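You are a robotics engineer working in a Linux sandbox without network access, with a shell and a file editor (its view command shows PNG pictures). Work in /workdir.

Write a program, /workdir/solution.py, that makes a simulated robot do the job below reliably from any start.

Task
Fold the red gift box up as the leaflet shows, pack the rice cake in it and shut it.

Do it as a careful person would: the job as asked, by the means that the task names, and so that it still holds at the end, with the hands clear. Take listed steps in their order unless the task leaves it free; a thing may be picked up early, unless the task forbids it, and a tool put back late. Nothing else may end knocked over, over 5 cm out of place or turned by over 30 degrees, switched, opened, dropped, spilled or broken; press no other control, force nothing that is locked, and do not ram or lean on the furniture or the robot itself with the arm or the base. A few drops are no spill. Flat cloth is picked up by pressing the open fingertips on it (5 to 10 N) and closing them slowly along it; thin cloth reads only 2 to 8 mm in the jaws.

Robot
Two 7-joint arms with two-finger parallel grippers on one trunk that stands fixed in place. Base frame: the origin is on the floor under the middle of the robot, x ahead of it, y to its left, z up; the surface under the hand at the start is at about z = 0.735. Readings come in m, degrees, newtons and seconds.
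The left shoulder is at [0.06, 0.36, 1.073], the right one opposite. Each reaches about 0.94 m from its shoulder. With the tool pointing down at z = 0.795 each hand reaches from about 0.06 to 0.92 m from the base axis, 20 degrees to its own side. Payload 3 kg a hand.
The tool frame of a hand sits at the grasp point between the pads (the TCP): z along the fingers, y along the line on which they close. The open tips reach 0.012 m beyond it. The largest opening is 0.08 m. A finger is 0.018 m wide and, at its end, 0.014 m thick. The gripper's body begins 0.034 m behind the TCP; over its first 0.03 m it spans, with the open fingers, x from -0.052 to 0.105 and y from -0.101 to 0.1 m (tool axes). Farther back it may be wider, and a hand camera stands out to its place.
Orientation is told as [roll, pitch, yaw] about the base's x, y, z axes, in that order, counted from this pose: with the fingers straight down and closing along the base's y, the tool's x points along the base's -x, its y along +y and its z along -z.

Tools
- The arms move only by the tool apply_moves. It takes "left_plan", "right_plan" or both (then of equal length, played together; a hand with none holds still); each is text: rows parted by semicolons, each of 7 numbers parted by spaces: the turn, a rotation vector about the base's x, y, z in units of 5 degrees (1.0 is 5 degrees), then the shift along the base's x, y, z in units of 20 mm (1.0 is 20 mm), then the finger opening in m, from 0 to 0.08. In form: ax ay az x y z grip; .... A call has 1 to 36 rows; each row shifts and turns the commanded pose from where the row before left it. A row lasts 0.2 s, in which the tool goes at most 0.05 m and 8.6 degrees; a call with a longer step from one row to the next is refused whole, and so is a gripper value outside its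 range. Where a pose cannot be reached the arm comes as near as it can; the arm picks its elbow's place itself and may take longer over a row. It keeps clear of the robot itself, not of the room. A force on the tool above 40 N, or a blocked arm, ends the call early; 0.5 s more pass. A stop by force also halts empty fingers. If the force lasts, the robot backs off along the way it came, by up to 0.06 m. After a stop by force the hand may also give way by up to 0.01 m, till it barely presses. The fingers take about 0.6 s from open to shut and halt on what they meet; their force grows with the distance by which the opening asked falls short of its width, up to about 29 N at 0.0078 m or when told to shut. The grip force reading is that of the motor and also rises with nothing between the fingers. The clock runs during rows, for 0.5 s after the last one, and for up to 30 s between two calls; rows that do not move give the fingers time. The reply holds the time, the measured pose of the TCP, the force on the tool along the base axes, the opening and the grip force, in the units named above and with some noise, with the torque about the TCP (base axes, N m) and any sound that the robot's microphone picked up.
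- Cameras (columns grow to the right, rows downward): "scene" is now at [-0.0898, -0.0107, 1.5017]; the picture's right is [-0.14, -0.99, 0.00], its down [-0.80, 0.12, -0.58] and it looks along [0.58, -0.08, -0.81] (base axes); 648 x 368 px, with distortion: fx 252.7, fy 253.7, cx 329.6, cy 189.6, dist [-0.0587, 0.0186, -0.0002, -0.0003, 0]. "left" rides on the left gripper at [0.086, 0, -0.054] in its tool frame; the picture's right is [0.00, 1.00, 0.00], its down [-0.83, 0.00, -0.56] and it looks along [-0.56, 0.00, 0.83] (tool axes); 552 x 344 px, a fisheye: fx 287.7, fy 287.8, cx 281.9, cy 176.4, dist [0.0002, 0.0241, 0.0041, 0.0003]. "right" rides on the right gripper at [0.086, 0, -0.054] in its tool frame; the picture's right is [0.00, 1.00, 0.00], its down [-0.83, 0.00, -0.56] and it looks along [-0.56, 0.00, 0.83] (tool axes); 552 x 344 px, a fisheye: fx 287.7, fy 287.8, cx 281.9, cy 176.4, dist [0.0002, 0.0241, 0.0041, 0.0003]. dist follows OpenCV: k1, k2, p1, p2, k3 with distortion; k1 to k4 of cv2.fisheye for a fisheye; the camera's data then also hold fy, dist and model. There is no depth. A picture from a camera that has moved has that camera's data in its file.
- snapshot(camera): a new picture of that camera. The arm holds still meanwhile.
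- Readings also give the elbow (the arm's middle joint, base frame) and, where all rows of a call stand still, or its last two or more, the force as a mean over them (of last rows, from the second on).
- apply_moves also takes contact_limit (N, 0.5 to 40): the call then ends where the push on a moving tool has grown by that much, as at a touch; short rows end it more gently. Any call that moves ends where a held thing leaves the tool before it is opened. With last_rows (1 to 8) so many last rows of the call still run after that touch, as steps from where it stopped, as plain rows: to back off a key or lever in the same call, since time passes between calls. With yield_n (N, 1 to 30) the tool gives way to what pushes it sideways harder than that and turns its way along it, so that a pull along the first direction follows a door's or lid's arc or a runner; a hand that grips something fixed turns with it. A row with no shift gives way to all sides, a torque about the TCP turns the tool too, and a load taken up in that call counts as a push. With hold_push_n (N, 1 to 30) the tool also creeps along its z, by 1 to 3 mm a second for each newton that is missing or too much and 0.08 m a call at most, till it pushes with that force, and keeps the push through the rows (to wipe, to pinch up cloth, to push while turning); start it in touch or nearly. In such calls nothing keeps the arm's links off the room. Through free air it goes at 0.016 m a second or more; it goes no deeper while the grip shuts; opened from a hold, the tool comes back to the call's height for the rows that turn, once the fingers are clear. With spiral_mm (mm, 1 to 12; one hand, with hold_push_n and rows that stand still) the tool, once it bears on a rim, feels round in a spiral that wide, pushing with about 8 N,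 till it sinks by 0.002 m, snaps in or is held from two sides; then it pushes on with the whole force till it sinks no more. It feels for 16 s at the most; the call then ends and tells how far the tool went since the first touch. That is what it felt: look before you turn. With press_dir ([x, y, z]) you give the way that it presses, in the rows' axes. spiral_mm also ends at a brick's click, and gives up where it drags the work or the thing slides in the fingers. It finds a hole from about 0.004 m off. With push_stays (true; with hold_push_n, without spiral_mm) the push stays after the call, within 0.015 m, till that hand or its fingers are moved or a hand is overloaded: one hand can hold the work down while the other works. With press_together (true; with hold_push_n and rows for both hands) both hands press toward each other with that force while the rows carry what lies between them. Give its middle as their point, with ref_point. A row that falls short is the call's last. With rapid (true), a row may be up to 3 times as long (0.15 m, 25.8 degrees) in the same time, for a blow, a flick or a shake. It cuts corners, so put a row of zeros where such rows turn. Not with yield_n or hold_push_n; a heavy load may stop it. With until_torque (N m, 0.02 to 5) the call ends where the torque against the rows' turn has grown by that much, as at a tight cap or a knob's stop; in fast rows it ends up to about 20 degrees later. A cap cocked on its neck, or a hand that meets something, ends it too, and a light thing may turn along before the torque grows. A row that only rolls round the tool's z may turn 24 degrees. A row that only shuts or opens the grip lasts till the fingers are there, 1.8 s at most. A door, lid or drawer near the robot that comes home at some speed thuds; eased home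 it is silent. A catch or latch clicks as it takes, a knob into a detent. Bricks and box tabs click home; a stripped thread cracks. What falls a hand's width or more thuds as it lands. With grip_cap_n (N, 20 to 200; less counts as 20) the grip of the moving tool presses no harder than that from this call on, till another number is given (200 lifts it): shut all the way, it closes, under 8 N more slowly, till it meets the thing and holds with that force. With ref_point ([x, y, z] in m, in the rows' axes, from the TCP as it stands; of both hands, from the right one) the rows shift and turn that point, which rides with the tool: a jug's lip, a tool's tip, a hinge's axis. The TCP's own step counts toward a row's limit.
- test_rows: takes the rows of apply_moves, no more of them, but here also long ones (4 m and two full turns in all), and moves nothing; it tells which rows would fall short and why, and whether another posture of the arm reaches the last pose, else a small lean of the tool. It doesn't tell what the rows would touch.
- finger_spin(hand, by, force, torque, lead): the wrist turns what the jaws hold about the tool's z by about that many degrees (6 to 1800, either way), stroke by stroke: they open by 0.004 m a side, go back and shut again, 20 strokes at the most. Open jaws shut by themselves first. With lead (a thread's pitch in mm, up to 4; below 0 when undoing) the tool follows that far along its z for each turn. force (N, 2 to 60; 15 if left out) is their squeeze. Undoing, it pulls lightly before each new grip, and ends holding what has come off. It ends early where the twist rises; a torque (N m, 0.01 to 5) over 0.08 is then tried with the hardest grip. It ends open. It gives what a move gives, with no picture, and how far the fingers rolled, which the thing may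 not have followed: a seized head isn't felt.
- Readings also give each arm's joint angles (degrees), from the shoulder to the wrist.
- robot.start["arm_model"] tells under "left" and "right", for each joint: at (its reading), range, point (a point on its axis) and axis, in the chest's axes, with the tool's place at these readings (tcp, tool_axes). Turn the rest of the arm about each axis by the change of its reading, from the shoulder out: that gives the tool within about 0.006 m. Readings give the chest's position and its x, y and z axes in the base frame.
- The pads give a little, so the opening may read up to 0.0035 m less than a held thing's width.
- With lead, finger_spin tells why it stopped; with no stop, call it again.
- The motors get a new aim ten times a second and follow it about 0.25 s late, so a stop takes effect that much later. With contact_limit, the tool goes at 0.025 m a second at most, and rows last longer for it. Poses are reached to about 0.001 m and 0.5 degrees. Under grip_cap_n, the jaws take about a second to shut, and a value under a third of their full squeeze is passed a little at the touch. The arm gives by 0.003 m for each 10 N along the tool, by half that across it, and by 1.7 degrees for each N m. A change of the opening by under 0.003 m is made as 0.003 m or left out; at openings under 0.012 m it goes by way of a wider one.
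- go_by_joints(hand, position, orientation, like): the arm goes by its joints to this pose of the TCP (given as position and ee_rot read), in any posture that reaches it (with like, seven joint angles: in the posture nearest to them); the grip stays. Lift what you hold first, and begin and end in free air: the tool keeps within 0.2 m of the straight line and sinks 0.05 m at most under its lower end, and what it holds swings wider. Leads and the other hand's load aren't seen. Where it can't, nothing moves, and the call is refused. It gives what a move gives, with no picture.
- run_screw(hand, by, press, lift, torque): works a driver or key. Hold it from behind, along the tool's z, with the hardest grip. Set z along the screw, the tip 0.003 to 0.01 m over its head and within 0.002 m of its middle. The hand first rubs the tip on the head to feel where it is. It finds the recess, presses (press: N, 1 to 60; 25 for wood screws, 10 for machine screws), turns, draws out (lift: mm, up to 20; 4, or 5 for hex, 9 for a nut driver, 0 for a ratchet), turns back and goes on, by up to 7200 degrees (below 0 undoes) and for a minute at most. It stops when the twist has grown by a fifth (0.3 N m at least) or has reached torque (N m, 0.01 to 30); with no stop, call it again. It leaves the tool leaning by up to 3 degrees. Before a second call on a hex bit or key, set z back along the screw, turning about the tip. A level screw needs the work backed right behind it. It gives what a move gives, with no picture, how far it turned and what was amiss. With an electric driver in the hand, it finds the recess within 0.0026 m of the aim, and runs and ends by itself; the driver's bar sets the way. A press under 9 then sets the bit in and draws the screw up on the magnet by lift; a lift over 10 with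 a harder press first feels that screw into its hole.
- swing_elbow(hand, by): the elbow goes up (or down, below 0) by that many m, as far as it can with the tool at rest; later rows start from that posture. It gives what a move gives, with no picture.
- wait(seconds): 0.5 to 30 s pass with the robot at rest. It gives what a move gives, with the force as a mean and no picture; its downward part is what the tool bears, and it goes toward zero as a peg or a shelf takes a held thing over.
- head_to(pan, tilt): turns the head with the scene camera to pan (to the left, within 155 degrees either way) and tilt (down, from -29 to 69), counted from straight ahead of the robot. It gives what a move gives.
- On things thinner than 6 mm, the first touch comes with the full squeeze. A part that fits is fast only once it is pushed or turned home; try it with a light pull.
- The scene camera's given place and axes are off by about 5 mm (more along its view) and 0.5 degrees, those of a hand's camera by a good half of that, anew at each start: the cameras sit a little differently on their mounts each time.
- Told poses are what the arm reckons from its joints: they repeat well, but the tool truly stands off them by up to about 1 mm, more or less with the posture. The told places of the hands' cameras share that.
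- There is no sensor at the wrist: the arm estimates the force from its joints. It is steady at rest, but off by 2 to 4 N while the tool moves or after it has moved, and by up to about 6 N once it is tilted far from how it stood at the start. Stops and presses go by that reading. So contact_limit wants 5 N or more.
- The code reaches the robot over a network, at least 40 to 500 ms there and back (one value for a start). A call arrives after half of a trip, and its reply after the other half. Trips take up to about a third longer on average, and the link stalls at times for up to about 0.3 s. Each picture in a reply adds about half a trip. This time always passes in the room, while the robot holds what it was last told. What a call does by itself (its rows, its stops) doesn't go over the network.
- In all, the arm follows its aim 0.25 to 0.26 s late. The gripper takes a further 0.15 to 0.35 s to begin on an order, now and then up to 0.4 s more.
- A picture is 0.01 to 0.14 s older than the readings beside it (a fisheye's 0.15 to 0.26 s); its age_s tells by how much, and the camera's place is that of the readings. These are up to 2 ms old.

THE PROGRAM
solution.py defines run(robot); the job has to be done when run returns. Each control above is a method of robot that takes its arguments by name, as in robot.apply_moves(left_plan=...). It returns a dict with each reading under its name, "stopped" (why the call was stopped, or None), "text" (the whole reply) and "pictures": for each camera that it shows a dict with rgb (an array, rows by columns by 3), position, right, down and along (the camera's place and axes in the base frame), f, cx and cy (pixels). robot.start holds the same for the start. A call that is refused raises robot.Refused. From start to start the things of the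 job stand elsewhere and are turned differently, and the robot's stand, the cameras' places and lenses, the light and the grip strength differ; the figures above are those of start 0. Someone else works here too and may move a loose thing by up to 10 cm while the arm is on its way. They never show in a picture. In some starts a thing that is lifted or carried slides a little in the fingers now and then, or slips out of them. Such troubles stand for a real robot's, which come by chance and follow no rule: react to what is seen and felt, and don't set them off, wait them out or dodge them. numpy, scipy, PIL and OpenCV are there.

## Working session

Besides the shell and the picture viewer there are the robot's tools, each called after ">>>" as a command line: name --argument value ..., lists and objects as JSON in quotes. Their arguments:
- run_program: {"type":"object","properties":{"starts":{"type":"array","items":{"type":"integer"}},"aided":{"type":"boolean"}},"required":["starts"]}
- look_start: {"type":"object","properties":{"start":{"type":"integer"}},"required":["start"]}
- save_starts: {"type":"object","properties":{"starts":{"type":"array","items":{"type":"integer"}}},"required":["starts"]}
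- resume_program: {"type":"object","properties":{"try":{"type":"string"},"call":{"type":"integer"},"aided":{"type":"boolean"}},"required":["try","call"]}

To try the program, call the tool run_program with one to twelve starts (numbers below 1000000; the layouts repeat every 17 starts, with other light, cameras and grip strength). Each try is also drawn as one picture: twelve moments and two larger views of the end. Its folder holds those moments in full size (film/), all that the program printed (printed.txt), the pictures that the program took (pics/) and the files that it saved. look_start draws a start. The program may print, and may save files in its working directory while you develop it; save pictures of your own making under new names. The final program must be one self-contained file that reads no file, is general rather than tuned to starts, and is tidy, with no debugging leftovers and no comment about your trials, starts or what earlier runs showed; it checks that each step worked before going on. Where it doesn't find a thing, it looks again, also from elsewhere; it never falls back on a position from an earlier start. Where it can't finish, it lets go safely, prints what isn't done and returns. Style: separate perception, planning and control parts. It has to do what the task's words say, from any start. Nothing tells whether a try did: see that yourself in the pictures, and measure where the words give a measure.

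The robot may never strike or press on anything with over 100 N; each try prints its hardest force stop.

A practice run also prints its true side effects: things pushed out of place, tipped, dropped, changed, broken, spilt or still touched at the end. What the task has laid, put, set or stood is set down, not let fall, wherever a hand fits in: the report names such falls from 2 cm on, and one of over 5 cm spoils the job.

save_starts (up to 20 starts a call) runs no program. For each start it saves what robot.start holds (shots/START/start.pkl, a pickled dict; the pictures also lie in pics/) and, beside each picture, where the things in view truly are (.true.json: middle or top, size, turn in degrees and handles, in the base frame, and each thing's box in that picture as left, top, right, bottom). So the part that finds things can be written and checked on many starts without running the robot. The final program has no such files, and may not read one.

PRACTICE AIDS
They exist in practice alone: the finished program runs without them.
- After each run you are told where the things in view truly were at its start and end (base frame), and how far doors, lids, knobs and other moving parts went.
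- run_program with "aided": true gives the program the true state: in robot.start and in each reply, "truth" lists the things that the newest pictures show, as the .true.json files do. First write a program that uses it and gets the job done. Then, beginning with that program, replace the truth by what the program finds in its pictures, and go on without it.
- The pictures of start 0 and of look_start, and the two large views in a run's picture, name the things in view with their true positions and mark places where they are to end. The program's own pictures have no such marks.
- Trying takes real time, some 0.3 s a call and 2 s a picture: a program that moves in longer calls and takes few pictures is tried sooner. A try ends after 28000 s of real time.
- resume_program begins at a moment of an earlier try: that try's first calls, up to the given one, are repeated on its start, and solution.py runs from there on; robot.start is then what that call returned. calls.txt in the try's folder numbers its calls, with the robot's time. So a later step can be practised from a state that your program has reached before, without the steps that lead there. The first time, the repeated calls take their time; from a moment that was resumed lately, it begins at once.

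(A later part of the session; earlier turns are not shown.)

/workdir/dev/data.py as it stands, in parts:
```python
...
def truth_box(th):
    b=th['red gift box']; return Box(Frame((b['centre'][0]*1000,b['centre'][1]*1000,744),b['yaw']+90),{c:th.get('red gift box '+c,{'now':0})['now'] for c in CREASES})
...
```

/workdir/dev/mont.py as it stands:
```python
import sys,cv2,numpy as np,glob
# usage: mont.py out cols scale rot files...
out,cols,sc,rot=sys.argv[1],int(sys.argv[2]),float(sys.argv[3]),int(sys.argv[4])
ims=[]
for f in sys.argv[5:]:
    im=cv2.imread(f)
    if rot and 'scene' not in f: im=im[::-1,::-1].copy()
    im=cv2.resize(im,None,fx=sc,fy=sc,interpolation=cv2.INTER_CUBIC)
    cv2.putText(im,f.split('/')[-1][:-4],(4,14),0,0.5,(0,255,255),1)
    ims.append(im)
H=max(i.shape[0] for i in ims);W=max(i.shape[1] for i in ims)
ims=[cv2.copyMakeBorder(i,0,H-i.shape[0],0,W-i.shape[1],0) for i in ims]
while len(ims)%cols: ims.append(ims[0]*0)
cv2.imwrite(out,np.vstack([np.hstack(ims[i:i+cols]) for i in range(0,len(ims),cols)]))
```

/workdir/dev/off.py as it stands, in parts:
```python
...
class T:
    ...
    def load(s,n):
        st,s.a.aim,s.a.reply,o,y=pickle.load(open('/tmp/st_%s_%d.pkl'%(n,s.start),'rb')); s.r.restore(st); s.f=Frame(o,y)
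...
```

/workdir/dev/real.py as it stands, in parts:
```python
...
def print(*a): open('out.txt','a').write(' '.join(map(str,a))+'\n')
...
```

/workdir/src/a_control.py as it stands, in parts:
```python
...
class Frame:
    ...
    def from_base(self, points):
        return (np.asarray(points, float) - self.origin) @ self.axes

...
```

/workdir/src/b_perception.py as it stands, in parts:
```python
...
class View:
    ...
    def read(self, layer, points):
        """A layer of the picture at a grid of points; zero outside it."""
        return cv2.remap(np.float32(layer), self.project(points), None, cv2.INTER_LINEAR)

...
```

View /workdir/start0/pics/000_scene.png

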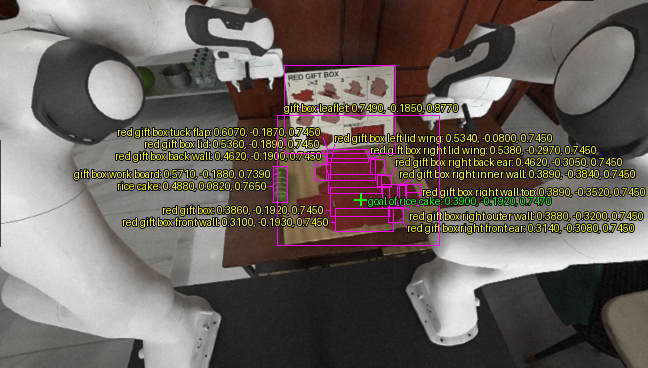

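```bash
cd /workdir; cat > /tmp/a.py <<'E'
import json,glob,numpy as np
for run in sorted(glob.glob('runs/*')):
    try: L=[json.loads(l) for l in open(run+'/log.jsonl')]
    except Exception: continue
    last={}
    for r in L:
        for t in r.get('truth',[]):
            if t['name'] in('rice cake','gift box leaflet','gift box work board') or (t['name']=='red gift box' and r['n']<6):
                c=np.array(t['centre'])*1000
                if t['name'] in last and np.linalg.norm(c-last[t['name']])>6 and abs(c[2]-last[t['name']][2])<10 and c[2]<900 and (t['name']!='rice cake' or c[2]<770): print(run,r['n'],r['call'],t['name'],last[t['name']],c)
                last[t['name']]=c
E
python3 /tmp/a.py; ls runs/035_start3 runs/035_start3/pics | head -70; cat runs/035_start3/out.txt | cut -c1-200
```

```text
runs/029_start16 20 apply_moves rice cake [626. 247. 760.] [643. 276. 757.]
runs/031_start0 7 apply_moves rice cake [473. 138. 758.] [474. 154. 755.]
runs/032_start12 3 apply_moves red gift box [ 437. -170.  745.] [ 394. -170.  746.]
runs/032_start5 3 apply_moves red gift box [ 464. -135.  745.] [ 420. -136.  745.]
runs/032_start5 95 apply_moves rice cake [ 445. -151.  767.] [ 427. -149.  768.]
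runs/032_start5 102 apply_moves rice cake [ 426. -149.  769.] [ 415. -145.  767.]
runs/032_start5 103 apply_moves rice cake [ 415. -145.  767.] [ 388. -130.  767.]
runs/032_start5 104 apply_moves rice cake [ 388. -130.  767.] [ 380. -123.  767.]
runs/032_start5 108 apply_moves rice cake [ 380. -123.  767.] [ 362. -118.  767.]
runs/032_start8 3 apply_moves red gift box [ 432. -186.  745.] [ 389. -185.  746.]
runs/034_start12 5 apply_moves red gift box [ 437. -170.  745.] [ 394. -170.  746.]
runs/034_start16 89 apply_moves rice cake [ 478. -104.  768.] [ 496. -106.  767.]
runs/034_start16 98 apply_moves rice cake [ 495. -108.  770.] [ 470. -103.  767.]
runs/034_start16 103 apply_moves rice cake [ 465. -105.  768.] [ 474. -109.  767.]
runs/034_start5 5 apply_moves red gift box [ 464. -135.  745.] [ 421. -137.  745.]
runs/034_start8 5 apply_moves red gift box [ 432. -186.  745.] [ 389. -185.  746.]
runs/034_start8 110 apply_moves rice cake [ 482. -228.  767.] [ 495. -206.  767.]
runs/034_start8 113 apply_moves rice cake [ 495. -206.  767.] [ 513. -190.  767.]
runs/035_start1 91 apply_moves rice cake [563. 228. 761.] [627. 284. 756.]
runs/035_start10 131 apply_moves rice cake [ 424. -166.  769.] [ 411. -169.  769.]
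runs/035_start10 160 apply_moves rice cake [ 415. -167.  767.] [ 405. -154.  767.]
runs/035_start10 161 apply_moves rice cake [ 405. -154.  767.] [ 402. -147.  767.]
runs/035_start10 169 apply_moves rice cake [ 401. -144.  767.] [ 408. -140.  767.]
runs/035_start5 113 apply_moves rice cake [605. 141. 765.] [578. 163. 763.]
runs/035_start5 114 apply_moves rice cake [578. 163. 763.] [562. 206. 756.]
runs/035_start5 116 apply_moves rice cake [562. 205. 756.] [561. 211. 755.]
runs/035_start3:
calls.txt
film
film.png
log.jsonl
out.txt
pics
printed.txt
solution.py
state.jsonl

runs/035_start3/pics:
000_left.json
000_left.png
000_right.json
000_right.png
000_scene.json
000_scene.png
005_scene.json
005_scene.png
006_left.json
006_left.png
007_right.json
007_right.png
009_scene.json
009_scene.png
010_left.json
010_left.png
011_right.json
011_right.png
016_left.json
016_left.png
017_right.json
017_right.png
023_left.json
023_left.png
024_right.json
024_right.png
033_right.json
033_right.png
037_left.json
037_left.png
038_right.json
038_right.png
046_right.json
046_right.png
050_left.json
050_left.png
051_right.json
051_right.png
061_left.json
061_left.png
062_right.json
062_right.png
069_scene.json
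069_scene.png
070_left.json
070_left.png
071_right.json
071_right.png
075_left.json
075_left.png
076_right.json
076_right.png
078_right.json
078_right.png
081_left.json
081_left.png
082_right.json
082_right.png
3 survey.0 t=10 d[0. 0.] y0 t0 |  | l[-1. -2. -1.] g76 r[ 1.  2. -2.] g76 
7 survey.0 t=14 d[0. 0.] y0 t0 |  | l[-2.  1. -0.] g76 r[ 1.  2. -1.] g76 
12 slide_forward.0 t=18 d[0. 0.] y0 t0 |  | l[-1.  0. -1.] g5 r[ 0.  1. -1.] g4 HOP
13 slide_forward.4 t=21 d[-44.  -2.] y0 t0 |  | l[-0.  0. -2.] g5 r[ 2.  2. -0.] g4 
17 ease_back_crease.7 t=32 d[3. 2.] y0 t0 | B=11 | l[-2. -1. -2.] g24 r[-9.  1. 30.] g76 
18 fold_front_wall.3 t=37 d[6. 2.] y-1 t0 | F=63 B=11 | l[ 1.  1. -3.] g24 r[-4. -1. 27.] g76 
23 hold_side_flap.2 t=42 d[0. 0.] y0 t0 | F=63 B=11 | l[-1.  3. 13.] g46 r[-3. -1. 27.] g76 HOP
26 fold_back_wall.5 t=53 d[-6. -1.] y-1 t0 | F=63 B=62 | l[-4.  4. 14.] g46 r[ 0.  1. -1.] g76 HOP
28 take_front_wall.2 t=57 d[-1.  1.] y0 t0 | F=62 B=60 | l[-1.  0. -2.] g3 r[ 1.  3. -1.] g76 
29 carry.0 t=59 d[ 75. -30.] y0 t0 | F=62 B=58 | l[-1.  1. -0.] g3 r[-0.  2. -2.] g76 
33 fold_ear.5 t=65 d[0. 0.] y0 t0 | F=62 B=52 rbe=70 | l[ 0. -0. -1.] g3 r[ 0.  0. -0.] g40 
34 fold_ear.5 t=73 d[0. 0.] y0 t0 | F=62 B=52 rfe=68 | l[ 1. -1. -1.] g3 r[ 0. -0. -1.] g40 
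35 raise_side.6 t=80 d[0. 0.] y0 t0 | F=62 B=52 ro=45 | l[-1.  2. -1.] g3 r[-1.  1. -1.] g44 
37 take_lid.2 t=86 d[0. 0.] y0 t0 | F=62 B=56 | l[-0.  1. -2.] g3 r[-1.  2. -1.] g3 
38 let_go_front.1 t=88 d[ 0. -1.] y0 t0 | F=62 B=56 | l[-1. -0. -3.] g40 r[-0.  2. -1.] g3 
43 fold_ear.5 t=97 d[0. 0.] y0 t0 | F=57 B=56 lfe=66 | l[-2.  0. -2.] g40 r[-0.  1. -2.] g3 HOP
45 fold_ear.5 t=104 d[-1.  0.] y0 t0 | F=57 B=56 lbe=78 | l[-2.  0. -1.] g40 r[-1.  2. -1.] g3 
46 set_gap.0 t=106 d[-1.  0.] y0 t0 | F=57 B=56 | l[-2.  0. -1.] g40 r[-1.  2. -1.] g30 
49 retake_lid.1 t=107 d[0. 0.] y0 t0 | F=57 B=56 | l[-2.  0. -1.] g40 r[-1.  1. -0.] g3 
52 raise_side.6 t=117 d[0. 0.] y0 t0 | F=57 B=56 lo=45 | l[-1.  2. -4.] g44 r[-0.  1. -0.] g3 HOP
53 swing_lid.0 t=119 d[-5.  1.] y0 t1 | F=57 B=80 Lid=4 rbe=71 | l[-2.  1. -3.] g44 r[-0.  2. -0.] g3 
58 bar_side.7 t=128 d[14. -1.] y-2 t0 | F=84 B=88 Lid=-1 lfe=90 lbe=90 lo=90 lt=90 rbe=70 ro=16 | l[-5.  9. 15.] g0 r[ 4. -1. -3.] g3 
61 let_go_lid.1 t=131 d[ 0. -1.] y0 t0 | F=84 B=86 | l[-4.  5. 14.] g0 r[-1.  3. -1.] g40 
63 roll_side.4 t=139 d[1. 1.] y0 t0 | F=83 B=83 rfe=89 rbe=89 ro=88 rt=92 ri=54 | l[-3.  2. 12.] g0 r[-0.  1.  0.] g48 
66 seat_side.0 t=141 d[ 1. -2.] y0 t0 | F=83 B=83 ri=72 | l[-2. -1. 12.] g0 r[-2.  7. -2.] g25 
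67 seat_side.1 t=142 d[ 1. -4.] y0 t0 | F=83 B=83 lo=88 lt=92 ro=90 rt=70 ri=108 | l[-2. -0. 12.] g0 r[ 0. -5.  2.] g11 
68 seat_side.2 t=144 d[ 1. -4.] y0 t0 | F=83 B=83 | l[-2. -0. 12.] g0 r[ 1. -2.  7.] g11 
69 latch_side.0 t=146 d[ 1. -4.] y0 t0 | F=83 B=83 rt=72 | l[-2.  0. 12.] g0 r[ 1. -4.  5.] g9 
70 latch_side.1 t=146 d[ 1. -4.] y0 t0 | F=83 B=83 | l[-2.  0. 12.] g0 r[-3. -5. 12.] g9 
71 latch_side.2 t=148 d[ 1. -3.] y0 t0 | F=83 B=83 | l[-2.  0. 12.] g0 r[ 0.  0. -3.] g14 
72 latch_side.3 t=149 d[ 1. -3.] y0 t0 | F=83 B=83 ri=106 | l[-2.  0. 12.] g0 r[ 0.  0. -3.] g14 
73 latch_side.0 t=150 d[ 1. -3.] y0 t0 | F=86 B=84 rt=82 ri=98 | l[-3.  1. 12.] g0 r[-1. -2. -0.] g9 heard: click
74 latch_side.1 t=151 d[ 1. -3.] y0 t0 | F=87 B=87 | l[-2.  1. 12.] g0 r[-3. -3. 18.] g9 
75 latch_side.2 t=152 d[ 1. -3.] y0 t0 | F=87 B=87 | l[-2.  1. 13.] g0 r[ 1.  1. -2.] g14 
76 latch_side.3 t=153 d[ 1. -3.] y0 t0 | F=87 B=87 | l[-2.  1. 13.] g0 r[ 1.  1. -2.] g14 
77 clamp_side.1 t=155 d[ 1. -2.] y0 t0 | F=87 B=88 | l[-1.  1. 13.] g0 r[ 0.  1. -1.] g9 
78 leave_side.2 t=159 d[ 1. -2.] y0 t0 | F=88 B=88 ri=97 | l[-1.  1. 12.] g0 r[ 0.  2. -1.] g40 
80 take_lid.2 t=166 d[0. 0.] y0 t0 | F=88 B=88 | l[-2.  1. 13.] g0 r[-1. -0. -0.] g3 
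81 lift_bar.1 t=168 d[ 0. -1.] y0 t0 | F=88 B=88 lfe=83 lo=47 lt=54 | l[-1. -0. -1.] g0 r[-1.  3. -1.] g3 
84 roll_side.4 t=176 d[1. 1.] y0 t0 | F=88 B=88 lfe=89 lo=88 lt=98 li=44 | l[ 1. -0. -0.] g48 r[-1.  2. -1.] g3 
87 seat_side.0 t=178 d[-0.  3.] y-1 t1 | F=88 B=88 li=64 | l[ 1. -5. -2.] g24 r[-3.  5. -2.] g3 
89 seat_side.1 t=181 d[ 2. -1.] y-1 t0 | F=88 B=88 lt=70 li=108 | l[-2.  1. -2.] g11 r[ 0. -1. -0.] g3 
90 seat_side.2 t=183 d[ 2. -1.] y-1 t0 | F=88 B=88 | l[-2. -1.  4.] g11 r[-0. -0. -0.] g3 
91 latch_side.0 t=184 d[ 2. -1.] y-1 t0 | F=88 B=88 lt=73 | l[-1. -1.  5.] g9 r[ 0.  1. -1.] g3 
92 latch_side.1 t=185 d[ 2. -1.] y-1 t0 | F=88 B=88 | l[-3.  1. 10.] g9 r[ 1.  1. -1.] g3 
93 latch_side.2 t=186 d[ 1. -1.] y0 t0 | F=88 B=88 lt=76 li=103 | l[-1. -1. -1.] g14 r[-0.  2. -0.] g3 
94 latch_side.3 t=187 d[ 1. -1.] y0 t0 | F=88 B=88 | l[-1. -1. -1.] g14 r[ 0.  2. -1.] g3 
95 latch_side.0 t=189 d[ 1. -1.] y0 t0 | F=89 B=88 lt=82 li=98 | l[-1.  0.  4.] g9 r[-2.  4. -2.] g3 heard: click
96 latch_side.1 t=190 d[ 1. -1.] y0 t0 | F=89 B=88 | l[-3.  1. 10.] g9 r[-2.  4. -2.] g3 
97 latch_side.2 t=191 d[ 1. -1.] y0 t0 | F=89 B=88 | l[-1.  0.  0.] g14 r[-3.  2. -2.] g3 
98 latch_side.3 t=192 d[ 1. -1.] y0 t0 | F=89 B=88 | l[-1.  0. -0.] g14 r[-3.  2. -2.] g3 
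99 clamp_side.1 t=193 d[1. 0.] y0 t0 | F=89 B=88 | l[ 0. -1. -0.] g9 r[-2.  3. -1.] g3 
103 let_go_lid.1 t=196 d[0. 0.] y0 t0 | F=89 B=89 | l[ 0.  0. -1.] g9 r[-1.  3. -1.] g40 
106 push_lid_back.3 t=204 d[-0.  1.] y0 t0 | F=89 B=87 Lid=-102 T=-2 | l[-1.  1. -2.] g9 r[-0.  0.  0.] g0 HOP
107 push_lid_back.5 t=209 d[0. 0.] y0 t0 | F=89 B=89 Lid=-54 | l[-2.  1. -2.] g9 r[-1.  0. -0.] g40 
108 leave_side.2 t=213 d[0. 0.] y0 t0 | F=89 B=89 | l[-1. -1. -0.] g40 r[-1.  3. -1.] g40 
111 take_cake.5 t=219 d[-298.  -82.] y-58 t0 | F=89 B=89 | l[ 0. -0. -4.] g36 r[ 2.  2. -3.] g40 
113 lay_cake.2 t=224 d[0. 0.] y0 t0 | F=89 B=89 | l[-1. -0. -4.] g36 r[-2.  1. -1.] g40 
114 lay_cake.3 t=225 d[-1.  1.] y0 t0 | F=88 B=88 | l[-1. -1. -2.] g47 r[-1.  1. -2.] g40 
115 lay_cake.4 t=226 d[-0.  1.] y0 t0 | F=89 B=89 | l[-1.  0. -2.] g48 r[-0. -0. -2.] g40 
116 park.0 t=228 d[-0.  1.] y0 t0 | F=89 B=89 | l[-2.  1. -2.] g40 r[-2.  2.  0.] g40 
120 take_open_lid.2 t=237 d[0. 0.] y0 t0 | F=89 B=89 | l[-2.  1. -2.] g40 r[-3.  3. -2.] g3 
121 set_lid.0 t=239 d[1. 0.] y0 t0 | F=89 B=91 Lid=25 | l[-2.  0. -3.] g40 r[-3.  3. -3.] g3 
122 set_lid.1 t=241 d[1. 0.] y0 t0 | F=89 B=91 Lid=2 | l[-3. -0. -2.] g40 r[-2.  2.  0.] g3 
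125 fold_wing.5 t=248 d[1. 0.] y0 t0 | F=89 B=90 lw=75 | l[-3. -1. -1.] g60 r[-3. -0. -1.] g3 
126 fold_tuck.3 t=254 d[-3. -2.] y2 t0 | F=89 B=90 T=130 rw=3 | l[-4. -0.  4.] g76 r[-0.  4. -1.] g3 
127 fold_tuck.4 t=256 d[ 0. -1.] y0 t0 | F=89 B=90 T=66 rw=0 | l[-3. -1. -2.] g76 r[-1. -0.  0.] g3 
132 take_side_wall.2 t=264 d[-0.  1.] y0 t0 | F=89 B=90 lo=90 | l[2. 1. 3.] g10 r[-1. -1. -1.] g3 HOP
133 let_go_lid.1 t=265 d[-1. -0.] y0 t0 | F=89 B=90 | l[1. 1. 1.] g10 r[-2.  2. -1.] g40 
137 fold_wing.3 t=275 d[-0.  1.] y0 t0 | F=89 B=90 rw=143 | l[1. 1. 1.] g10 r[-2. -0.  1.] g60 
138 fold_wing.5 t=277 d[-1. -0.] y0 t0 | F=89 B=90 Lid=-3 rw=73 | l[1. 0. 1.] g10 r[-2.  1. -2.] g60 
141 park.0 t=279 d[0. 0.] y0 t0 | F=89 B=90 | l[ 1. -1.  1.] g10 r[-2.  2. -1.] g40 
142 leave_side.2 t=283 d[0. 0.] y0 t0 | F=89 B=90 | l[-2. -1. -2.] g39 r[ 1.  2. -1.] g40 
147 take_wings.2 t=291 d[0. 0.] y0 t0 | F=89 B=90 Lid=2 lw=113 rw=104 | l[-3.  1. -2.] g36 r[-0. -1. -2.] g35 HOP
148 wings_in.0 t=294 d[-4.  1.] y-1 t0 | F=89 B=91 Lid=29 | l[-1.  1. -2.] g35 r[ 0.  0. -0.] g35 
150 wings_in.0 t=296 d[-4.  1.] y-1 t0 | F=89 B=91 Lid=55 lw=115 | l[-1.  2.  1.] g35 r[1. 0. 2.] g35 
151 crease_lid.0 t=298 d[-5. -0.] y-1 t0 | F=90 B=91 Lid=82 T=63 lw=89 rw=89 | l[-1.  0.  3.] g35 r[0. 1. 4.] g35 
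152 crease_lid.1 t=299 d[-5. -0.] y-1 t0 | F=90 B=91 Lid=34 lw=87 rw=87 | l[-2.  1. -2.] g35 r[-1.  1. -2.] g35 
153 crease_lid.2 t=300 d[-5. -0.] y-1 t0 | F=90 B=91 | l[-1. -1. -2.] g35 r[ 0.  0. -2.] g35 
157 hold_wall_top.2 t=306 d[3. 1.] y2 t0 | F=90 B=90 Lid=41 | l[-2.  0. -3.] g35 r[-0.  4. 16.] g40 
162 take_ridge.1 t=313 d[3. 1.] y2 t0 | F=90 B=90 | l[-2.  1. -1.] g56 r[-1.  4. 16.] g40 HOP
163 take_ridge.2 t=317 d[3. 1.] y2 t0 | F=90 B=90 Lid=57 T=115 | l[-5. -0. -1.] g56 r[ 0.  4. 15.] g40 
166 lower_lid.0 t=318 d[3. 1.] y1 t0 | F=90 B=90 | l[-3. -1. -0.] g45 r[ 0.  4. 15.] g40 
167 lower_lid.1 t=319 d[3. 1.] y1 t0 | F=90 B=91 Lid=66 T=124 | l[ 1. -1.  0.] g32 r[-0.  4. 16.] g40 
168 lower_lid.2 t=320 d[3. 1.] y2 t0 | F=90 B=91 Lid=71 T=122 | l[-0.  3.  3.] g32 r[-0.  4. 15.] g40 
171 tuck_in.0 t=324 d[3. 1.] y2 t0 | F=89 B=91 Lid=85 T=94 lw=89 rw=89 | l[-1. -0.  4.] g31 r[0. 2. 2.] g40 
172 press_lid.0 t=325 d[5. 1.] y1 t0 | F=89 B=91 Lid=88 T=91 | l[-7. -0.  1.] g31 r[0. 1. 1.] g40 
173 press_lid.2 t=327 d[6. 1.] y0 t0 | F=89 B=91 Lid=92 T=88 | l[-6.  0.  4.] g30 r[0. 1. 1.] g40 
174 press_lid.4 t=329 d[6. 1.] y0 t0 | F=89 B=91 | l[-1. -0. -3.] g31 r[-0.  1.  1.] g40 
178 park.0 t=331 d[6. 1.] y0 t0 | F=89 B=91 | l[-2. -0. -3.] g31 r[-0.  2. -1.] g40 
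179 park.0 t=334 d[6. 1.] y0 t0 | F=89 B=91 | l[-3.  0. -2.] g40 r[0. 1. 0.] g40 
```

```bash
cd /workdir; for s in 1 5; do echo == $s; cat runs/035_start$s/printed.txt | head; awk -v lo=$([ $s = 1 ] && echo 84 || echo 106) -v hi=$([ $s = 1 ] && echo 94 || echo 120) '$1>=lo && $1<=hi' runs/035_start$s/out.txt | cut -c1-200; done; python3 - <<'E'
import json
for run,ns in (('runs/035_start1',range(86,94)),('runs/035_start5',range(110,118))):
    for r in map(json.loads,open(run+'/log.jsonl')):
        if r['n'] in ns:
            c=[t for t in r.get('truth',[]) if t['name']=='rice cake']
            print(run,r['n'],r['call'],r.get('left_position'),c and (c[0]['centre'],c[0]['yaw']))
E
cat runs/035_start3/calls.txt | head -5
```

```text
== 1
84 clamp_side.1 t=168 d[1. 0.] y0 t0 | F=83 B=83 lfe=92 rt=69 ri=112 | l[-3.  4. 15.] g0 r[ 1. -0.  1.] g9 
85 leave_side.2 t=172 d[1. 0.] y0 t0 | F=83 B=83 lfe=90 rfe=79 rt=50 ri=65 | l[-3.  4. 17.] g0 r[ 0. -1.  1.] g40 
87 take_lid.2 t=179 d[-1. -1.] y0 t0 | F=83 B=83 rbe=78 ro=46 | l[-4.  4. 16.] g0 r[ 3. -1.  1.] g3 
88 lift_bar.1 t=181 d[-4. -0.] y0 t0 | F=83 B=80 Lid=3 lfe=68 lo=48 lt=53 rfe=71 rbe=75 | l[-1.  1.  1.] g0 r[3. 1. 1.] g3 
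91 roll_side.4 t=189 d[1. 0.] y0 t0 | F=60 B=80 lfe=88 lbe=89 lo=88 lt=86 li=56 rbe=73 | l[-1. -0.  2.] g48 r[2. 1. 2.] g3 
94 seat_side.0 t=191 d[1. 1.] y-1 t0 | F=60 B=80 li=75 | l[-2. -2.  1.] g24 r[3. 1. 2.] g3 
== 5
108 push_lid_back.3 t=199 d[0. 0.] y0 t0 | F=57 B=78 Lid=-94 T=-2 | l[-2.  1. -0.] g9 r[ 1. -1.  1.] g0 HOP
109 push_lid_back.5 t=204 d[0. 0.] y0 t0 | F=57 B=79 Lid=-49 | l[0. 1. 1.] g9 r[-1.  1.  0.] g40 
110 leave_side.2 t=208 d[-1.  1.] y0 t0 | F=57 B=79 | l[-1. -2. -0.] g40 r[-2. -2. -1.] g40 
114 take_cake.5 t=217 d[ 273. -201.] y76 t0 | F=57 B=79 | l[ 0. -0.  1.] g34 r[-3. -1. -1.] g40 
116 lay_cake.2 t=221 d[0. 0.] y0 t0 | F=57 B=79 | l[ 0. -1.  0.] g34 r[-2.  1.  1.] g40 
117 lay_cake.3 t=222 d[0. 0.] y0 t0 | F=57 B=79 | l[ 0. -1. -0.] g48 r[-2.  1.  1.] g40 
118 lay_cake.4 t=224 d[0. 0.] y0 t0 | F=57 B=79 | l[ 0. -0.  1.] g48 r[-2.  1.  0.] g40 
119 park.0 t=226 d[0. 0.] y0 t0 | F=57 B=79 | l[-1. -1. -1.] g40 r[-1.  1. -1.] g40 
runs/035_start1 86 snapshot None ([0.563, 0.228, 0.761], 50.0)
runs/035_start1 87 apply_moves [0.3888, -0.0312, 0.7711] ([0.563, 0.228, 0.761], 50.0)
runs/035_start1 88 apply_moves [0.3768, 0.0733, 0.8381] ([0.563, 0.228, 0.761], 50.0)
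runs/035_start1 89 snapshot None ([0.563, 0.228, 0.761], 50.0)
runs/035_start1 90 snapshot None ([0.563, 0.228, 0.761], 50.0)
runs/035_start1 91 apply_moves [0.4467, -0.0356, 0.7791] ([0.627, 0.284, 0.756], 47.0)
runs/035_start1 92 snapshot None ([0.627, 0.284, 0.756], 47.0)
runs/035_start1 93 snapshot None ([0.627, 0.284, 0.756], 47.0)
runs/035_start5 110 apply_moves [0.4747, 0.0805, 0.9319] ([0.605, 0.141, 0.765], 11.0)
runs/035_start5 111 snapshot None ([0.605, 0.141, 0.765], 11.0)
runs/035_start5 112 snapshot None ([0.605, 0.141, 0.765], 11.0)
runs/035_start5 113 apply_moves [0.6054, 0.1432, 0.884] ([0.578, 0.163, 0.763], 17.0)
runs/035_start5 114 apply_moves [0.6053, 0.1409, 0.8849] ([0.562, 0.206, 0.756], 17.0)
runs/035_start5 115 snapshot None ([0.562, 0.205, 0.756], 17.0)
runs/035_start5 116 apply_moves [0.4681, -0.1656, 0.7887] ([0.561, 0.211, 0.755], 18.0)
runs/035_start5 117 apply_moves [0.4673, -0.1656, 0.7889] ([0.561, 0.211, 0.755], 18.0)
1 2.2 s go_by_joints
2 8.8 s go_by_joints
3 10.3 s apply_moves
4 10.4 s snapshot
5 10.6 s snapshot
```

```bash
cd /workdir; python3 dev/mont.py dev/a.png 3 1 0 runs/035_start3/pics/005_scene.png runs/035_start3/pics/006_left.png runs/035_start3/pics/007_right.png runs/035_start3/pics/009_scene.png runs/035_start3/pics/010_left.png runs/035_start3/pics/011_right.png
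```

```text
(no output)
```

View /workdir/dev/a.png

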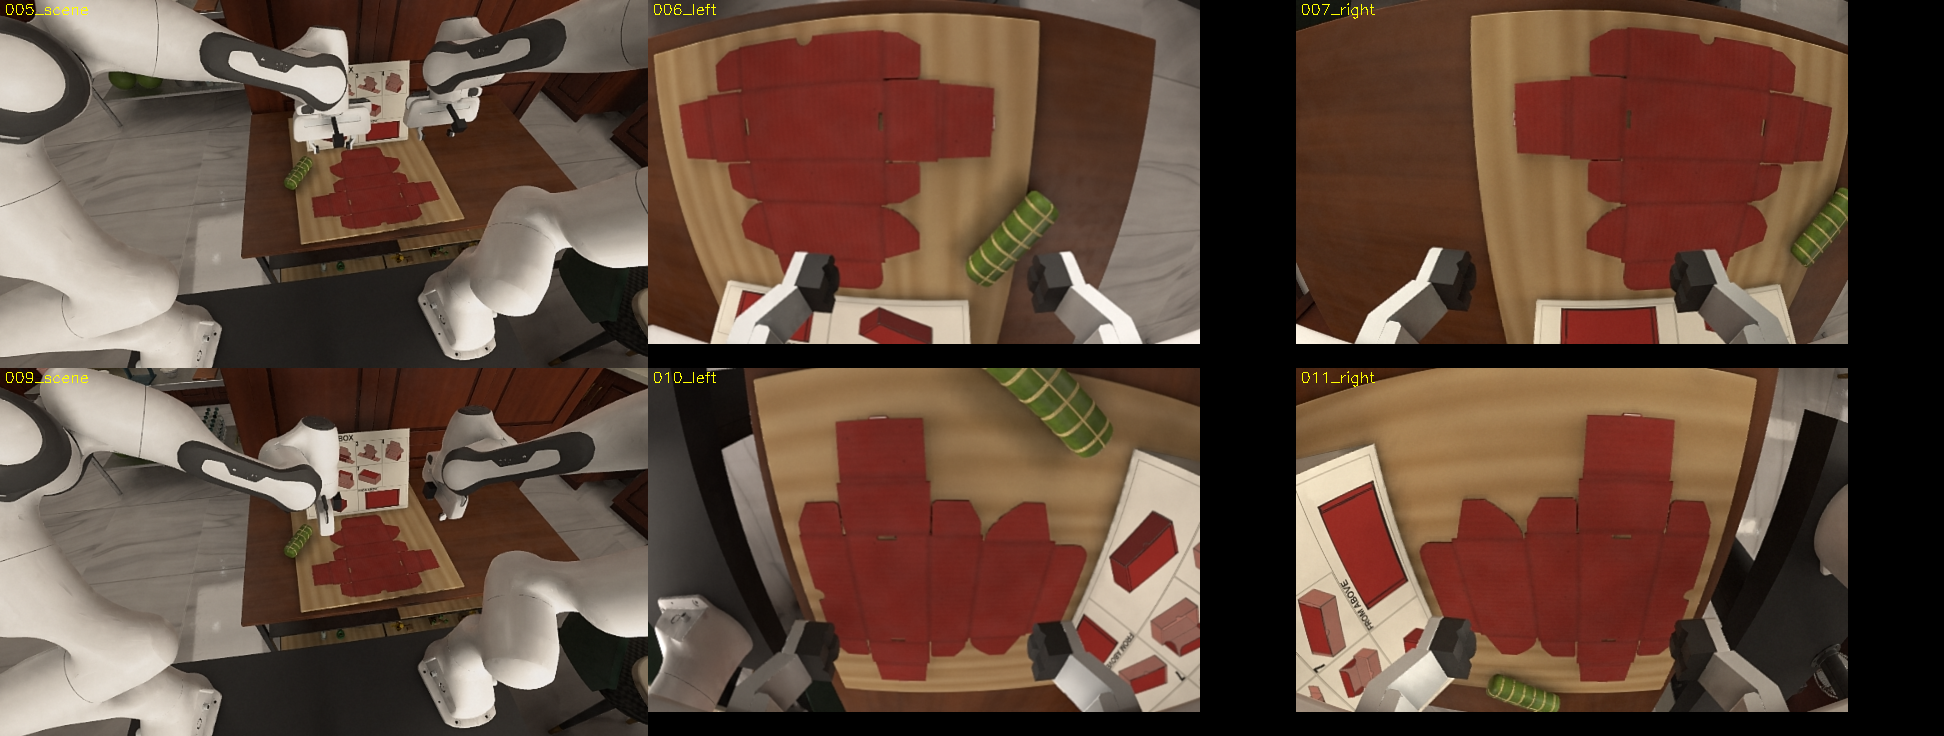

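```bash
cd /workdir; cat dev/r11.py | sed -n 1,60p | grep -n -A12 "def latch" ; grep -n -A8 "def seat_side\|def latch_side" runs/035_start3/solution.py | head -40; python3 - <<'E'
import json
for s in (1,10,5,8):
    run='runs/035_start%d'%s; names={int(l.split()[0]):l for l in open(run+'/out.txt')}
    k=0
    for r in map(json.loads,open(run+'/log.jsonl')):
        l=names.get(r['n'],'')
        if ('seat' in l or 'latch' in l or 'clamp' in l):
            h='right' if r['right_finger_gap']<0.03 and r['right_finger_gap']>0.006 else 'left'
            A={t['name'][13:]:t['now'] for t in r.get('truth',[]) if 'now' in t}
            if s in(5,8) and h=='right': continue
            k+=1
            if k<=16: print(s,l.split()[1],h[0],'gap %.1f grip %.1f z %.1f fz %.0f'%(r[h+'_finger_gap']*1000,r[h+'_grip_force'],r[h+'_position'][2]*1000-744-12.2,r[h+'_force'][2]),[A.get(h+' '+p) for p in('outer wall','wall top','inner wall')],'CLICK'*('click' in l))
E
```

```text
12:def latch(t,side):
13-    t.snap('left','right'); t.a.heard=''; t.do(seat_side,side=side,each=True)
14-    for depth in (13.5,12,11):
15-        t.do(latch_side,depth,side=side,each=True)
16-        if 'click' in t.a.heard: break
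17-    t.do(clamp_side,side=side)
18-def part2(t,lid=85):
19-    t.do(swing_lid,lid-t.B,side=-1); t.loc(); t.snap(); t.save('swung')
20-    t.do(bar_side,side=-1); t.loc(); t.snap('left','right')
21-    t.do(let_go_lid,side=-1); t.snap('right')
22-    t.do(roll_side); t.loc(); latch(t,1); t.do(leave_side); t.snap('right'); t.loc()
23-    t.do(take_lid,t.angles()['B'],True,side=-1); t.do(lift_bar,side=-1); t.loc(); t.snap('left','right'); t.save('half')
24-    t.do(roll_side,side=-1); t.loc(); latch(t,-1); t.loc(); t.snap(); t.save('body')
556:def seat_side():
557-    """The jaws swing the inner wall up against the ears and the palm comes down on the wall top."""
558-    return [beat(FOLD, right=side_jaws(5, 22, 0, 24), rows=3), beat(right=side_jaws(5, 22, 0, 10.5)), beat(2, right=side_jaws(3.4, 15.5, 0, 10.5))]
559-
560-
561:def latch_side(depth):
562-    """Clamping brings the tab over its slot; it goes home under the palm as the jaws let go."""
563-    return [beat(right=side_jaws(3.4, 15.5, 0, 5)), beat(2, right=side_jaws(3.4, depth, 0, 5)), beat(right=side_jaws(3.4, depth, 0, 14)), beat()]
564-
565-
566-def clamp_side():
567-    return [beat(SLOW, right=side_jaws(3.4, 19, 0, 14)), beat(right=side_jaws(3.4, 19, 0, 0))]
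568-
569-
1 seat_side.0 r gap 24.0 grip 1.0 z 22.7 fz -0 [88.9, 91.3, 71.9] 
1 seat_side.1 r gap 11.5 grip 5.7 z 23.0 fz 5 [90.4, 69.4, 107.2] 
1 seat_side.2 r gap 11.3 grip 4.7 z 17.9 fz 9 [90.1, 70.0, 107.6] 
1 latch_side.0 r gap 9.1 grip 25.3 z 17.8 fz 7 [90.3, 71.1, 109.0] 
1 latch_side.1 r gap 9.4 grip 24.7 z 17.8 fz 14 [90.4, 71.2, 109.0] 
1 latch_side.2 r gap 14.2 grip 0.0 z 17.9 fz 0 [89.8, 69.7, 108.8] 
1 latch_side.3 r gap 14.2 grip 0.1 z 17.9 fz 0 [89.8, 69.7, 108.8] 
1 latch_side.0 r gap 9.1 grip 27.8 z 17.9 fz 6 [90.1, 70.4, 109.7] 
1 latch_side.1 r gap 9.1 grip 27.1 z 17.9 fz 17 [90.3, 70.2, 109.9] 
1 latch_side.2 r gap 14.2 grip 0.0 z 17.9 fz 0 [89.8, 69.7, 109.0] 
1 latch_side.3 r gap 14.2 grip 0.1 z 18.0 fz -0 [89.8, 69.6, 109.0] 
1 latch_side.0 r gap 9.1 grip 27.4 z 17.8 fz 7 [90.3, 71.0, 109.1] 
1 latch_side.1 r gap 9.1 grip 27.0 z 17.7 fz 20 [90.3, 71.1, 109.1] 
1 latch_side.2 r gap 14.2 grip 0.0 z 17.9 fz 1 [89.8, 69.7, 108.9] 
1 latch_side.3 r gap 14.2 grip 0.1 z 17.9 fz 1 [89.8, 69.7, 108.9] 
1 clamp_side.1 r gap 9.1 grip 41.5 z 18.9 fz 1 [90.0, 68.6, 111.5] 
10 seat_side.0 r gap 25.0 grip 1.7 z 23.0 fz -2 [88.9, 90.1, 73.7] 
10 seat_side.1 r gap 14.6 grip 12.7 z 23.2 fz -0 [90.4, 72.1, 99.6] 
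10 seat_side.2 r gap 13.4 grip 10.4 z 22.0 fz 14 [90.3, 70.8, 102.7] 
10 latch_side.0 r gap 9.5 grip 11.9 z 20.1 fz 11 [90.4, 77.1, 103.1] 
10 latch_side.1 r gap 9.5 grip 12.1 z 19.2 fz 15 [90.4, 79.9, 100.5] CLICK
10 latch_side.2 r gap 14.6 grip 0.1 z 19.2 fz -1 [89.6, 79.8, 99.3] 
10 latch_side.3 r gap 14.6 grip 0.1 z 19.2 fz -1 [89.6, 79.8, 99.3] 
10 clamp_side.1 r gap 9.5 grip 20.2 z 20.5 fz 1 [90.1, 80.5, 99.9] 
10 seat_side.0 l gap 25.0 grip 1.8 z 22.6 fz 2 [89.0, 97.8, 63.0] 
10 seat_side.1 l gap 19.8 grip 16.9 z 22.4 fz 2 [88.9, 83.5, 83.4] 
10 seat_side.2 l gap 18.5 grip 14.0 z 19.2 fz 7 [88.9, 80.3, 88.1] 
10 latch_side.0 l gap 17.7 grip 19.9 z 18.7 fz 6 [89.2, 78.3, 91.0] 
10 latch_side.1 l gap 16.3 grip 18.6 z 17.2 fz 10 [89.5, 74.9, 96.2] 
10 latch_side.2 l gap 15.9 grip 4.7 z 17.5 fz 2 [89.2, 74.5, 97.5] 
10 latch_side.3 l gap 15.9 grip 4.5 z 17.5 fz 1 [89.2, 74.5, 97.5] 
10 latch_side.0 l gap 14.3 grip 17.7 z 17.6 fz 6 [89.3, 72.8, 100.7] 
5 latch_side.0 l gap 0.0 grip 26.6 z 14.4 fz 14 [90.4, 90.1, 1.4] 
5 latch_side.1 l gap 0.0 grip 26.4 z 14.4 fz 14 [90.4, 90.1, 1.4] 
5 latch_side.0 l gap 0.0 grip 26.6 z 14.4 fz 14 [90.4, 90.1, 1.4] 
5 latch_side.1 l gap 0.0 grip 26.2 z 14.4 fz 14 [90.4, 90.1, 1.4] 
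5 latch_side.0 l gap 0.0 grip 26.4 z 14.4 fz 14 [90.4, 90.1, 1.4] 
5 latch_side.1 l gap 0.0 grip 26.1 z 14.4 fz 14 [90.4, 90.1, 1.4] 
5 clamp_side.1 l gap 0.0 grip 26.2 z 14.4 fz 14 [90.3, 90.1, 1.4] 
5 seat_side.0 l gap 22.0 grip 1.6 z 22.2 fz 0 [88.9, 87.7, 77.1] 
5 seat_side.1 l gap 10.7 grip 2.2 z 22.2 fz -1 [89.7, 70.5, 107.6] 
5 seat_side.2 l gap 11.0 grip 3.1 z 17.3 fz 5 [89.7, 70.5, 107.6] 
5 latch_side.0 l gap 9.3 grip 20.2 z 17.2 fz 5 [89.8, 72.4, 107.8] 
5 latch_side.1 l gap 9.3 grip 20.9 z 17.2 fz 10 [89.8, 72.5, 107.7] 
5 latch_side.2 l gap 14.2 grip 0.0 z 17.2 fz 1 [89.6, 74.3, 104.7] 
5 latch_side.3 l gap 14.2 grip 0.0 z 17.3 fz 1 [89.6, 74.7, 104.3] 
5 latch_side.0 l gap 9.3 grip 22.5 z 16.8 fz 2 [89.7, 75.9, 104.4] 
5 latch_side.1 l gap 9.3 grip 22.0 z 16.8 fz 11 [89.7, 75.9, 104.4] 
```

```bash
cd /workdir; export OMP_NUM_THREADS=1 OPENBLAS_NUM_THREADS=1; cat > /tmp/a.py <<'E'
exec(open('/workdir/dev/off.py').read()); exec(open('/workdir/dev/data.py').read()); np.set_printoptions(precision=1)
for s in range(17):
    th={}
    for c in ('scene','left','right'):
        for t in json.load(open('shots/%d/pics/000_%s.true.json'%(s,c)))['things']: th[t['name']]=t
    f=truth_box(th).frame; c=th['rice cake']; b=th['gift box work board']
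    print(s,f.origin[:2],f.yaw,'cake',f.from_base(np.array(c['centre'])*1000),(c['yaw']-f.yaw+90)%180-90,c.get('tilt'),np.array(c['size'])*1000,'board',f.from_base(np.array(b['centre'])*1000),b['size'],b['yaw']-f.yaw)
print(th['rice cake'])
E
python3 /tmp/a.py; python3 dev/v3.py runs/035_start3 | cut -c1-150; cat dev/reach.py dev/zone.py dev/l7.py
```

```text
0 [ 386. -192.] 1.0 cake [106.8 272.2  21. ] -4.0 0 [142.  46.  41.] board [185.    0.8  -5. ] [0.55, 0.62, 0.009] -90.0
1 [425. -85.] -1.0 cake [132.5 314.4  17. ] 51.0 6 [142.  46.  41.] board [185.    1.2  -5. ] [0.55, 0.62, 0.009] -90.0
2 [370. -21.] 0.0 cake [176. 274.  21.] 41.0 0 [142.  46.  41.] board [185.   1.  -5.] [0.55, 0.62, 0.009] -90.0
runs/035_start3 [ 0.9 -0.2 -0.5] 1497 [-0.6  1.   4.5 -0.6 -0.2  0.6] [-0.7  1.1  0.7 -0.1 -0.1  0. ] [ 2.3  2.9  4.9  0.2 -0.1 -0.1]
 14 slide_forward.4    lr  [ 2.8  1.3 -0.1] 57 0.079 0.05s 
 19 fold_front_wall.3  lr  [-0.8  0.4 -0. ] 83 0.044 0.04s 
 27 fold_back_wall.5   r   [ 0.4  1.2 -0.4] 144 0.018 0.02s F+6
 30 carry.0            lr  [ 1.5 -1.2 -0.2] 171 0.032 0.03s 
 36 raise_side.6       r   [ 0.1  1.3 -0.3] 168 0.039 0.02s 
 39 let_go_front.1     lr  [ 0.5  0.7 -0. ] 172 0.031 0.03s ro-4
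 47 set_gap.0          lr  [ 1.7 -2.1  0. ] 145 0.035 0.03s rfe+3 rbe-3
 54 swing_lid.0        slr [ 0.2 -0.2 -0.3] 334 0.050 0.04s rbe-3 ro-8
 59 bar_side.7         lr  [ 0.4 -2.8 -0.2] 77 0.056 0.03s rfe+5 ro+7
 62 let_go_lid.1       r   [-2.2  0.1  0.2] 52 0.096 0.01s ro+6
 64 roll_side.4        lr  [ 1.8 -2.9  0.2] 82 0.130 0.04s ri-5
 79 leave_side.2       r   [0.2 2.4 0.7] 84 0.042 0.01s 
 82 lift_bar.1         lr  [ 0.3 -1.1  0.6] 108 0.063 0.03s ro+3
 85 roll_side.4        lr  [ 3.8  0.3 -0.4] 87 0.137 0.03s li+7 ri+3
100 clamp_side.1       slr [ 2.4 -0.6 -0.9] 144 0.118 0.04s li-5 ri-12
109 leave_side.2       rl  [ 1.1  0.7 -0.3] 167 0.042 0.03s ri-13
112 take_cake.5        l   [3.7 1.3 0.4] 94 0.019 0.02s li-3 ri-3
117 park.0             rl  [ 0.5  1.4 -0.7] 186 0.085 0.03s li-3 ri-4
123 set_lid.1          rl  [ 1.9 -1.1  0.2] 133 0.133 0.02s li+6 ri-10
128 fold_tuck.4        rl  [ 0.6 -1.5  0.5] 80 0.060 0.02s li+5 ri+5
134 let_go_lid.1       rl  [ 3.7 -0.4 -1.2] 61 0.117 0.03s 
139 fold_wing.5        rl  [ 3.  -0.6 -2.1] 73 0.105 0.03s T-3 lw-4 li+4 rw-4 ri+3
143 leave_side.2       lr  [ 1.3  0.2 -0.6] 156 0.151 0.02s T+8 li+5 ri-3
149 wings_in.0         l   [ 1.4  0.9 -0.2] 26 0.043 0.01s Lid+3 rw+3 ri-3
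154 crease_lid.2       slr [ 1.  -0.6 -0.2] 235 0.173 0.03s T+3
158 hold_wall_top.2    lr  [-0.1  1.1 -0.7] 82 0.107 0.02s T+4 ri-3
164 take_ridge.2       lr  [ 0.7  3.7 -1.4] 59 0.065 0.02s T+5
169 lower_lid.2        l   [ 0.6  3.9 -1.1] 3 0.000 0.01s Lid-7
175 press_lid.4        slr [-0.3 -0.3  0.1] 189 0.205 0.03s ri+3
180 park.0             slr [ 0.4 -1.2  0.2] 300 0.181 0.03s ri-6
"""reach.py record | map first last x,y[,yaw] ...: arm flags per step at workplaces"""
exec(open('/workdir/dev/off.py').read())
from kinrobot import Kin
if sys.argv[1]=='record':
    exec(open('/workdir/dev/r13.py').read()); t=T(8,verbose=False); REC=[]; do=t.do
    def rec(plan,*args,side=1,**k):
        f=t.f.mirrored(side); beats=plan(t.now(f),*args) if 'now' in plan.__code__.co_varnames[:1] else plan(*args)
        REC.append((plan.__name__,side,beats,list(k.get('later',[])),t.now(t.f))); do(plan,*args,side=side,**k)
    t.do=rec; script(t); pickle.dump(REC,open('/tmp/rec.pkl','wb')); print([(i,r[0]) for i,r in enumerate(REC)])
else:
    REC=pickle.load(open('/tmp/rec.pkl','rb'))[int(sys.argv[2]):int(sys.argv[3])+1]
    for w in sys.argv[4:]:
        x,y,yaw=([float(a) for a in w.split(',')]+[0])[:3]; f=Frame((x,y,744),yaw); r=Kin(8,(x+500,y,744),yaw); a=Arms(r); out=[]
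        for h in HANDS:
            p=f.pose_to_base(REC[0][4][h]); q=a.arm[h].elbow_out(p)[0]; r.go_by_joints(h,p.point/1000,Rotation.from_matrix(p.axes@FINGERS_DOWN).as_euler('xyz',degrees=True),np.degrees(q)); a.aim[h]=p
        a.reply=r.reply()
        for n,side,beats,later,now in REC:
            if n=='take_cake': continue
            r.log={}; a.play(f.mirrored(side),beats,later)
            if r.log: out.append(n+':'+','.join('%s=%.0f'%kv for kv in r.log.items()))
        print(w,' '.join(out),flush=True)
exec(open('/workdir/dev/off.py').read())
from model import HAND,finger
from scipy.spatial import ConvexHull
import itertools
REC=pickle.load(open('/tmp/rec.pkl','rb'))
def edges(v):
    v=np.array(v,float); H=ConvexHull(v); E={tuple(sorted(e)) for t in H.simplices for e in itertools.combinations(t,2)}
    return np.vstack([np.linspace(v[a],v[b],12) for a,b in E])
B=np.vstack([edges(v) for v in HAND.values()]); FG={s:np.vstack([edges(v) for v in finger(s).values()]) for s in (1,-1)}
im=np.full((700,700,3),255,np.uint8)
def px(P): return np.stack([450-P[...,1],350-P[...,0]],-1).astype(int)
for i,(n,side,beats,later,now) in enumerate(REC[:41]):
    f=Frame((0,0,0),0,side); Z=[]
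    for h in HANDS:
        way=[now[f.hand(h)]]+[f.pose_to_base(p) for b in beats if h in b.ways for p in b.ways[h]]
        if len(way)<2: continue
        way=refined(way); m=rows_along(way,10)
        for p in sample(way,m,max(1,int(m[-1]))):
            P=np.vstack([B]+[FG[s]+(0,s*p.gap/2,0) for s in FG])@p.axes.T+p.point; Z.append(P[(P[:,2]<48)&(P[:,1]>100)])
    Z=np.vstack(Z)
    if len(Z):
        print(i,n,'u',Z[:,0].min().round(),Z[:,0].max().round(),'vmax',Z[:,1].max().round(),'zmin',Z[:,2].min().round())
        if i>8:
            c=[int(x) for x in np.random.default_rng(i).integers(0,200,3)]; H=cv2.convexHull(px(Z).astype(np.int32)); cv2.polylines(im,[H],True,c); cv2.putText(im,'%d'%i,tuple(int(x) for x in H[np.argmin(H[:,0,0]),0]),0,.4,c)
import json
for s in range(17):
    th={}
    for c in ('scene','left','right'):
        for t in json.load(open('/workdir/shots/%d/pics/000_%s.true.json'%(s,c)))['things']: th[t['name']]=t
    b=th['red gift box']; f=Frame((b['centre'][0]*1000,b['centre'][1]*1000,744),b['yaw']+90); ck=th['rice cake']; c=Frame(np.array(ck['centre'])*1000,ck['yaw'])
    R=f.from_base(c.to_base([(-71,-23,0),(71,-23,0),(71,23,0),(-71,23,0)])); cv2.polylines(im,[px(R).astype(np.int32)],True,(0,160,0)); cv2.putText(im,str(s),tuple(int(x) for x in px(R.mean(0))),0,.4,(0,120,0))
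    print(s,f.origin[:2].round(),round(f.yaw),f.from_base(c.origin).round(),round((c.yaw-f.yaw+90)%180-90))
cv2.rectangle(im,(450-98,350-46),(450+98,350+46),(0,0,255)); cv2.imwrite('dev/a.png',im)
exec(open('/workdir/dev/off.py').read())
from kinrobot import Kin
st=int(sys.argv[1]); x,y,yaw=map(float,sys.argv[2].split(','))
for side in (1,-1):
    f0=Frame((x,y,744),yaw); r=Kin(st,(x,y,744),yaw); a=Arms(r); a.spread_elbows(); out=[]
    def do(f,plan,*args,later=()):
        f=f.mirrored(side); beats=plan(a.aimed(f),*args) if 'now' in plan.__code__.co_varnames[:1] else plan(*args)
        r.log={}; a.play(f,beats,later); out.append(plan.__name__+':'+','.join('%s=%.0f'%kv for kv in r.log.items()))
    do(f0,survey,0); do(f0,survey,1); do(f0,slide_forward,40); f=f0.moved(-40)
    do(f,ease_back_crease,later=fold_front_wall()); do(f,fold_front_wall); do(f,hold_side_flap); do(f,fold_back_wall); do(f,take_front_wall,62,70)
    print(side,' '.join(out))Traceback (most recent call last):
  File "/tmp/a.py", line 6, in <module>
    f=truth_box(th).frame; c=th['rice cake']; b=th['gift box work board']
                                                ~~^^^^^^^^^^^^^^^^^^^^^^^
KeyError: 'gift box work board'
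```

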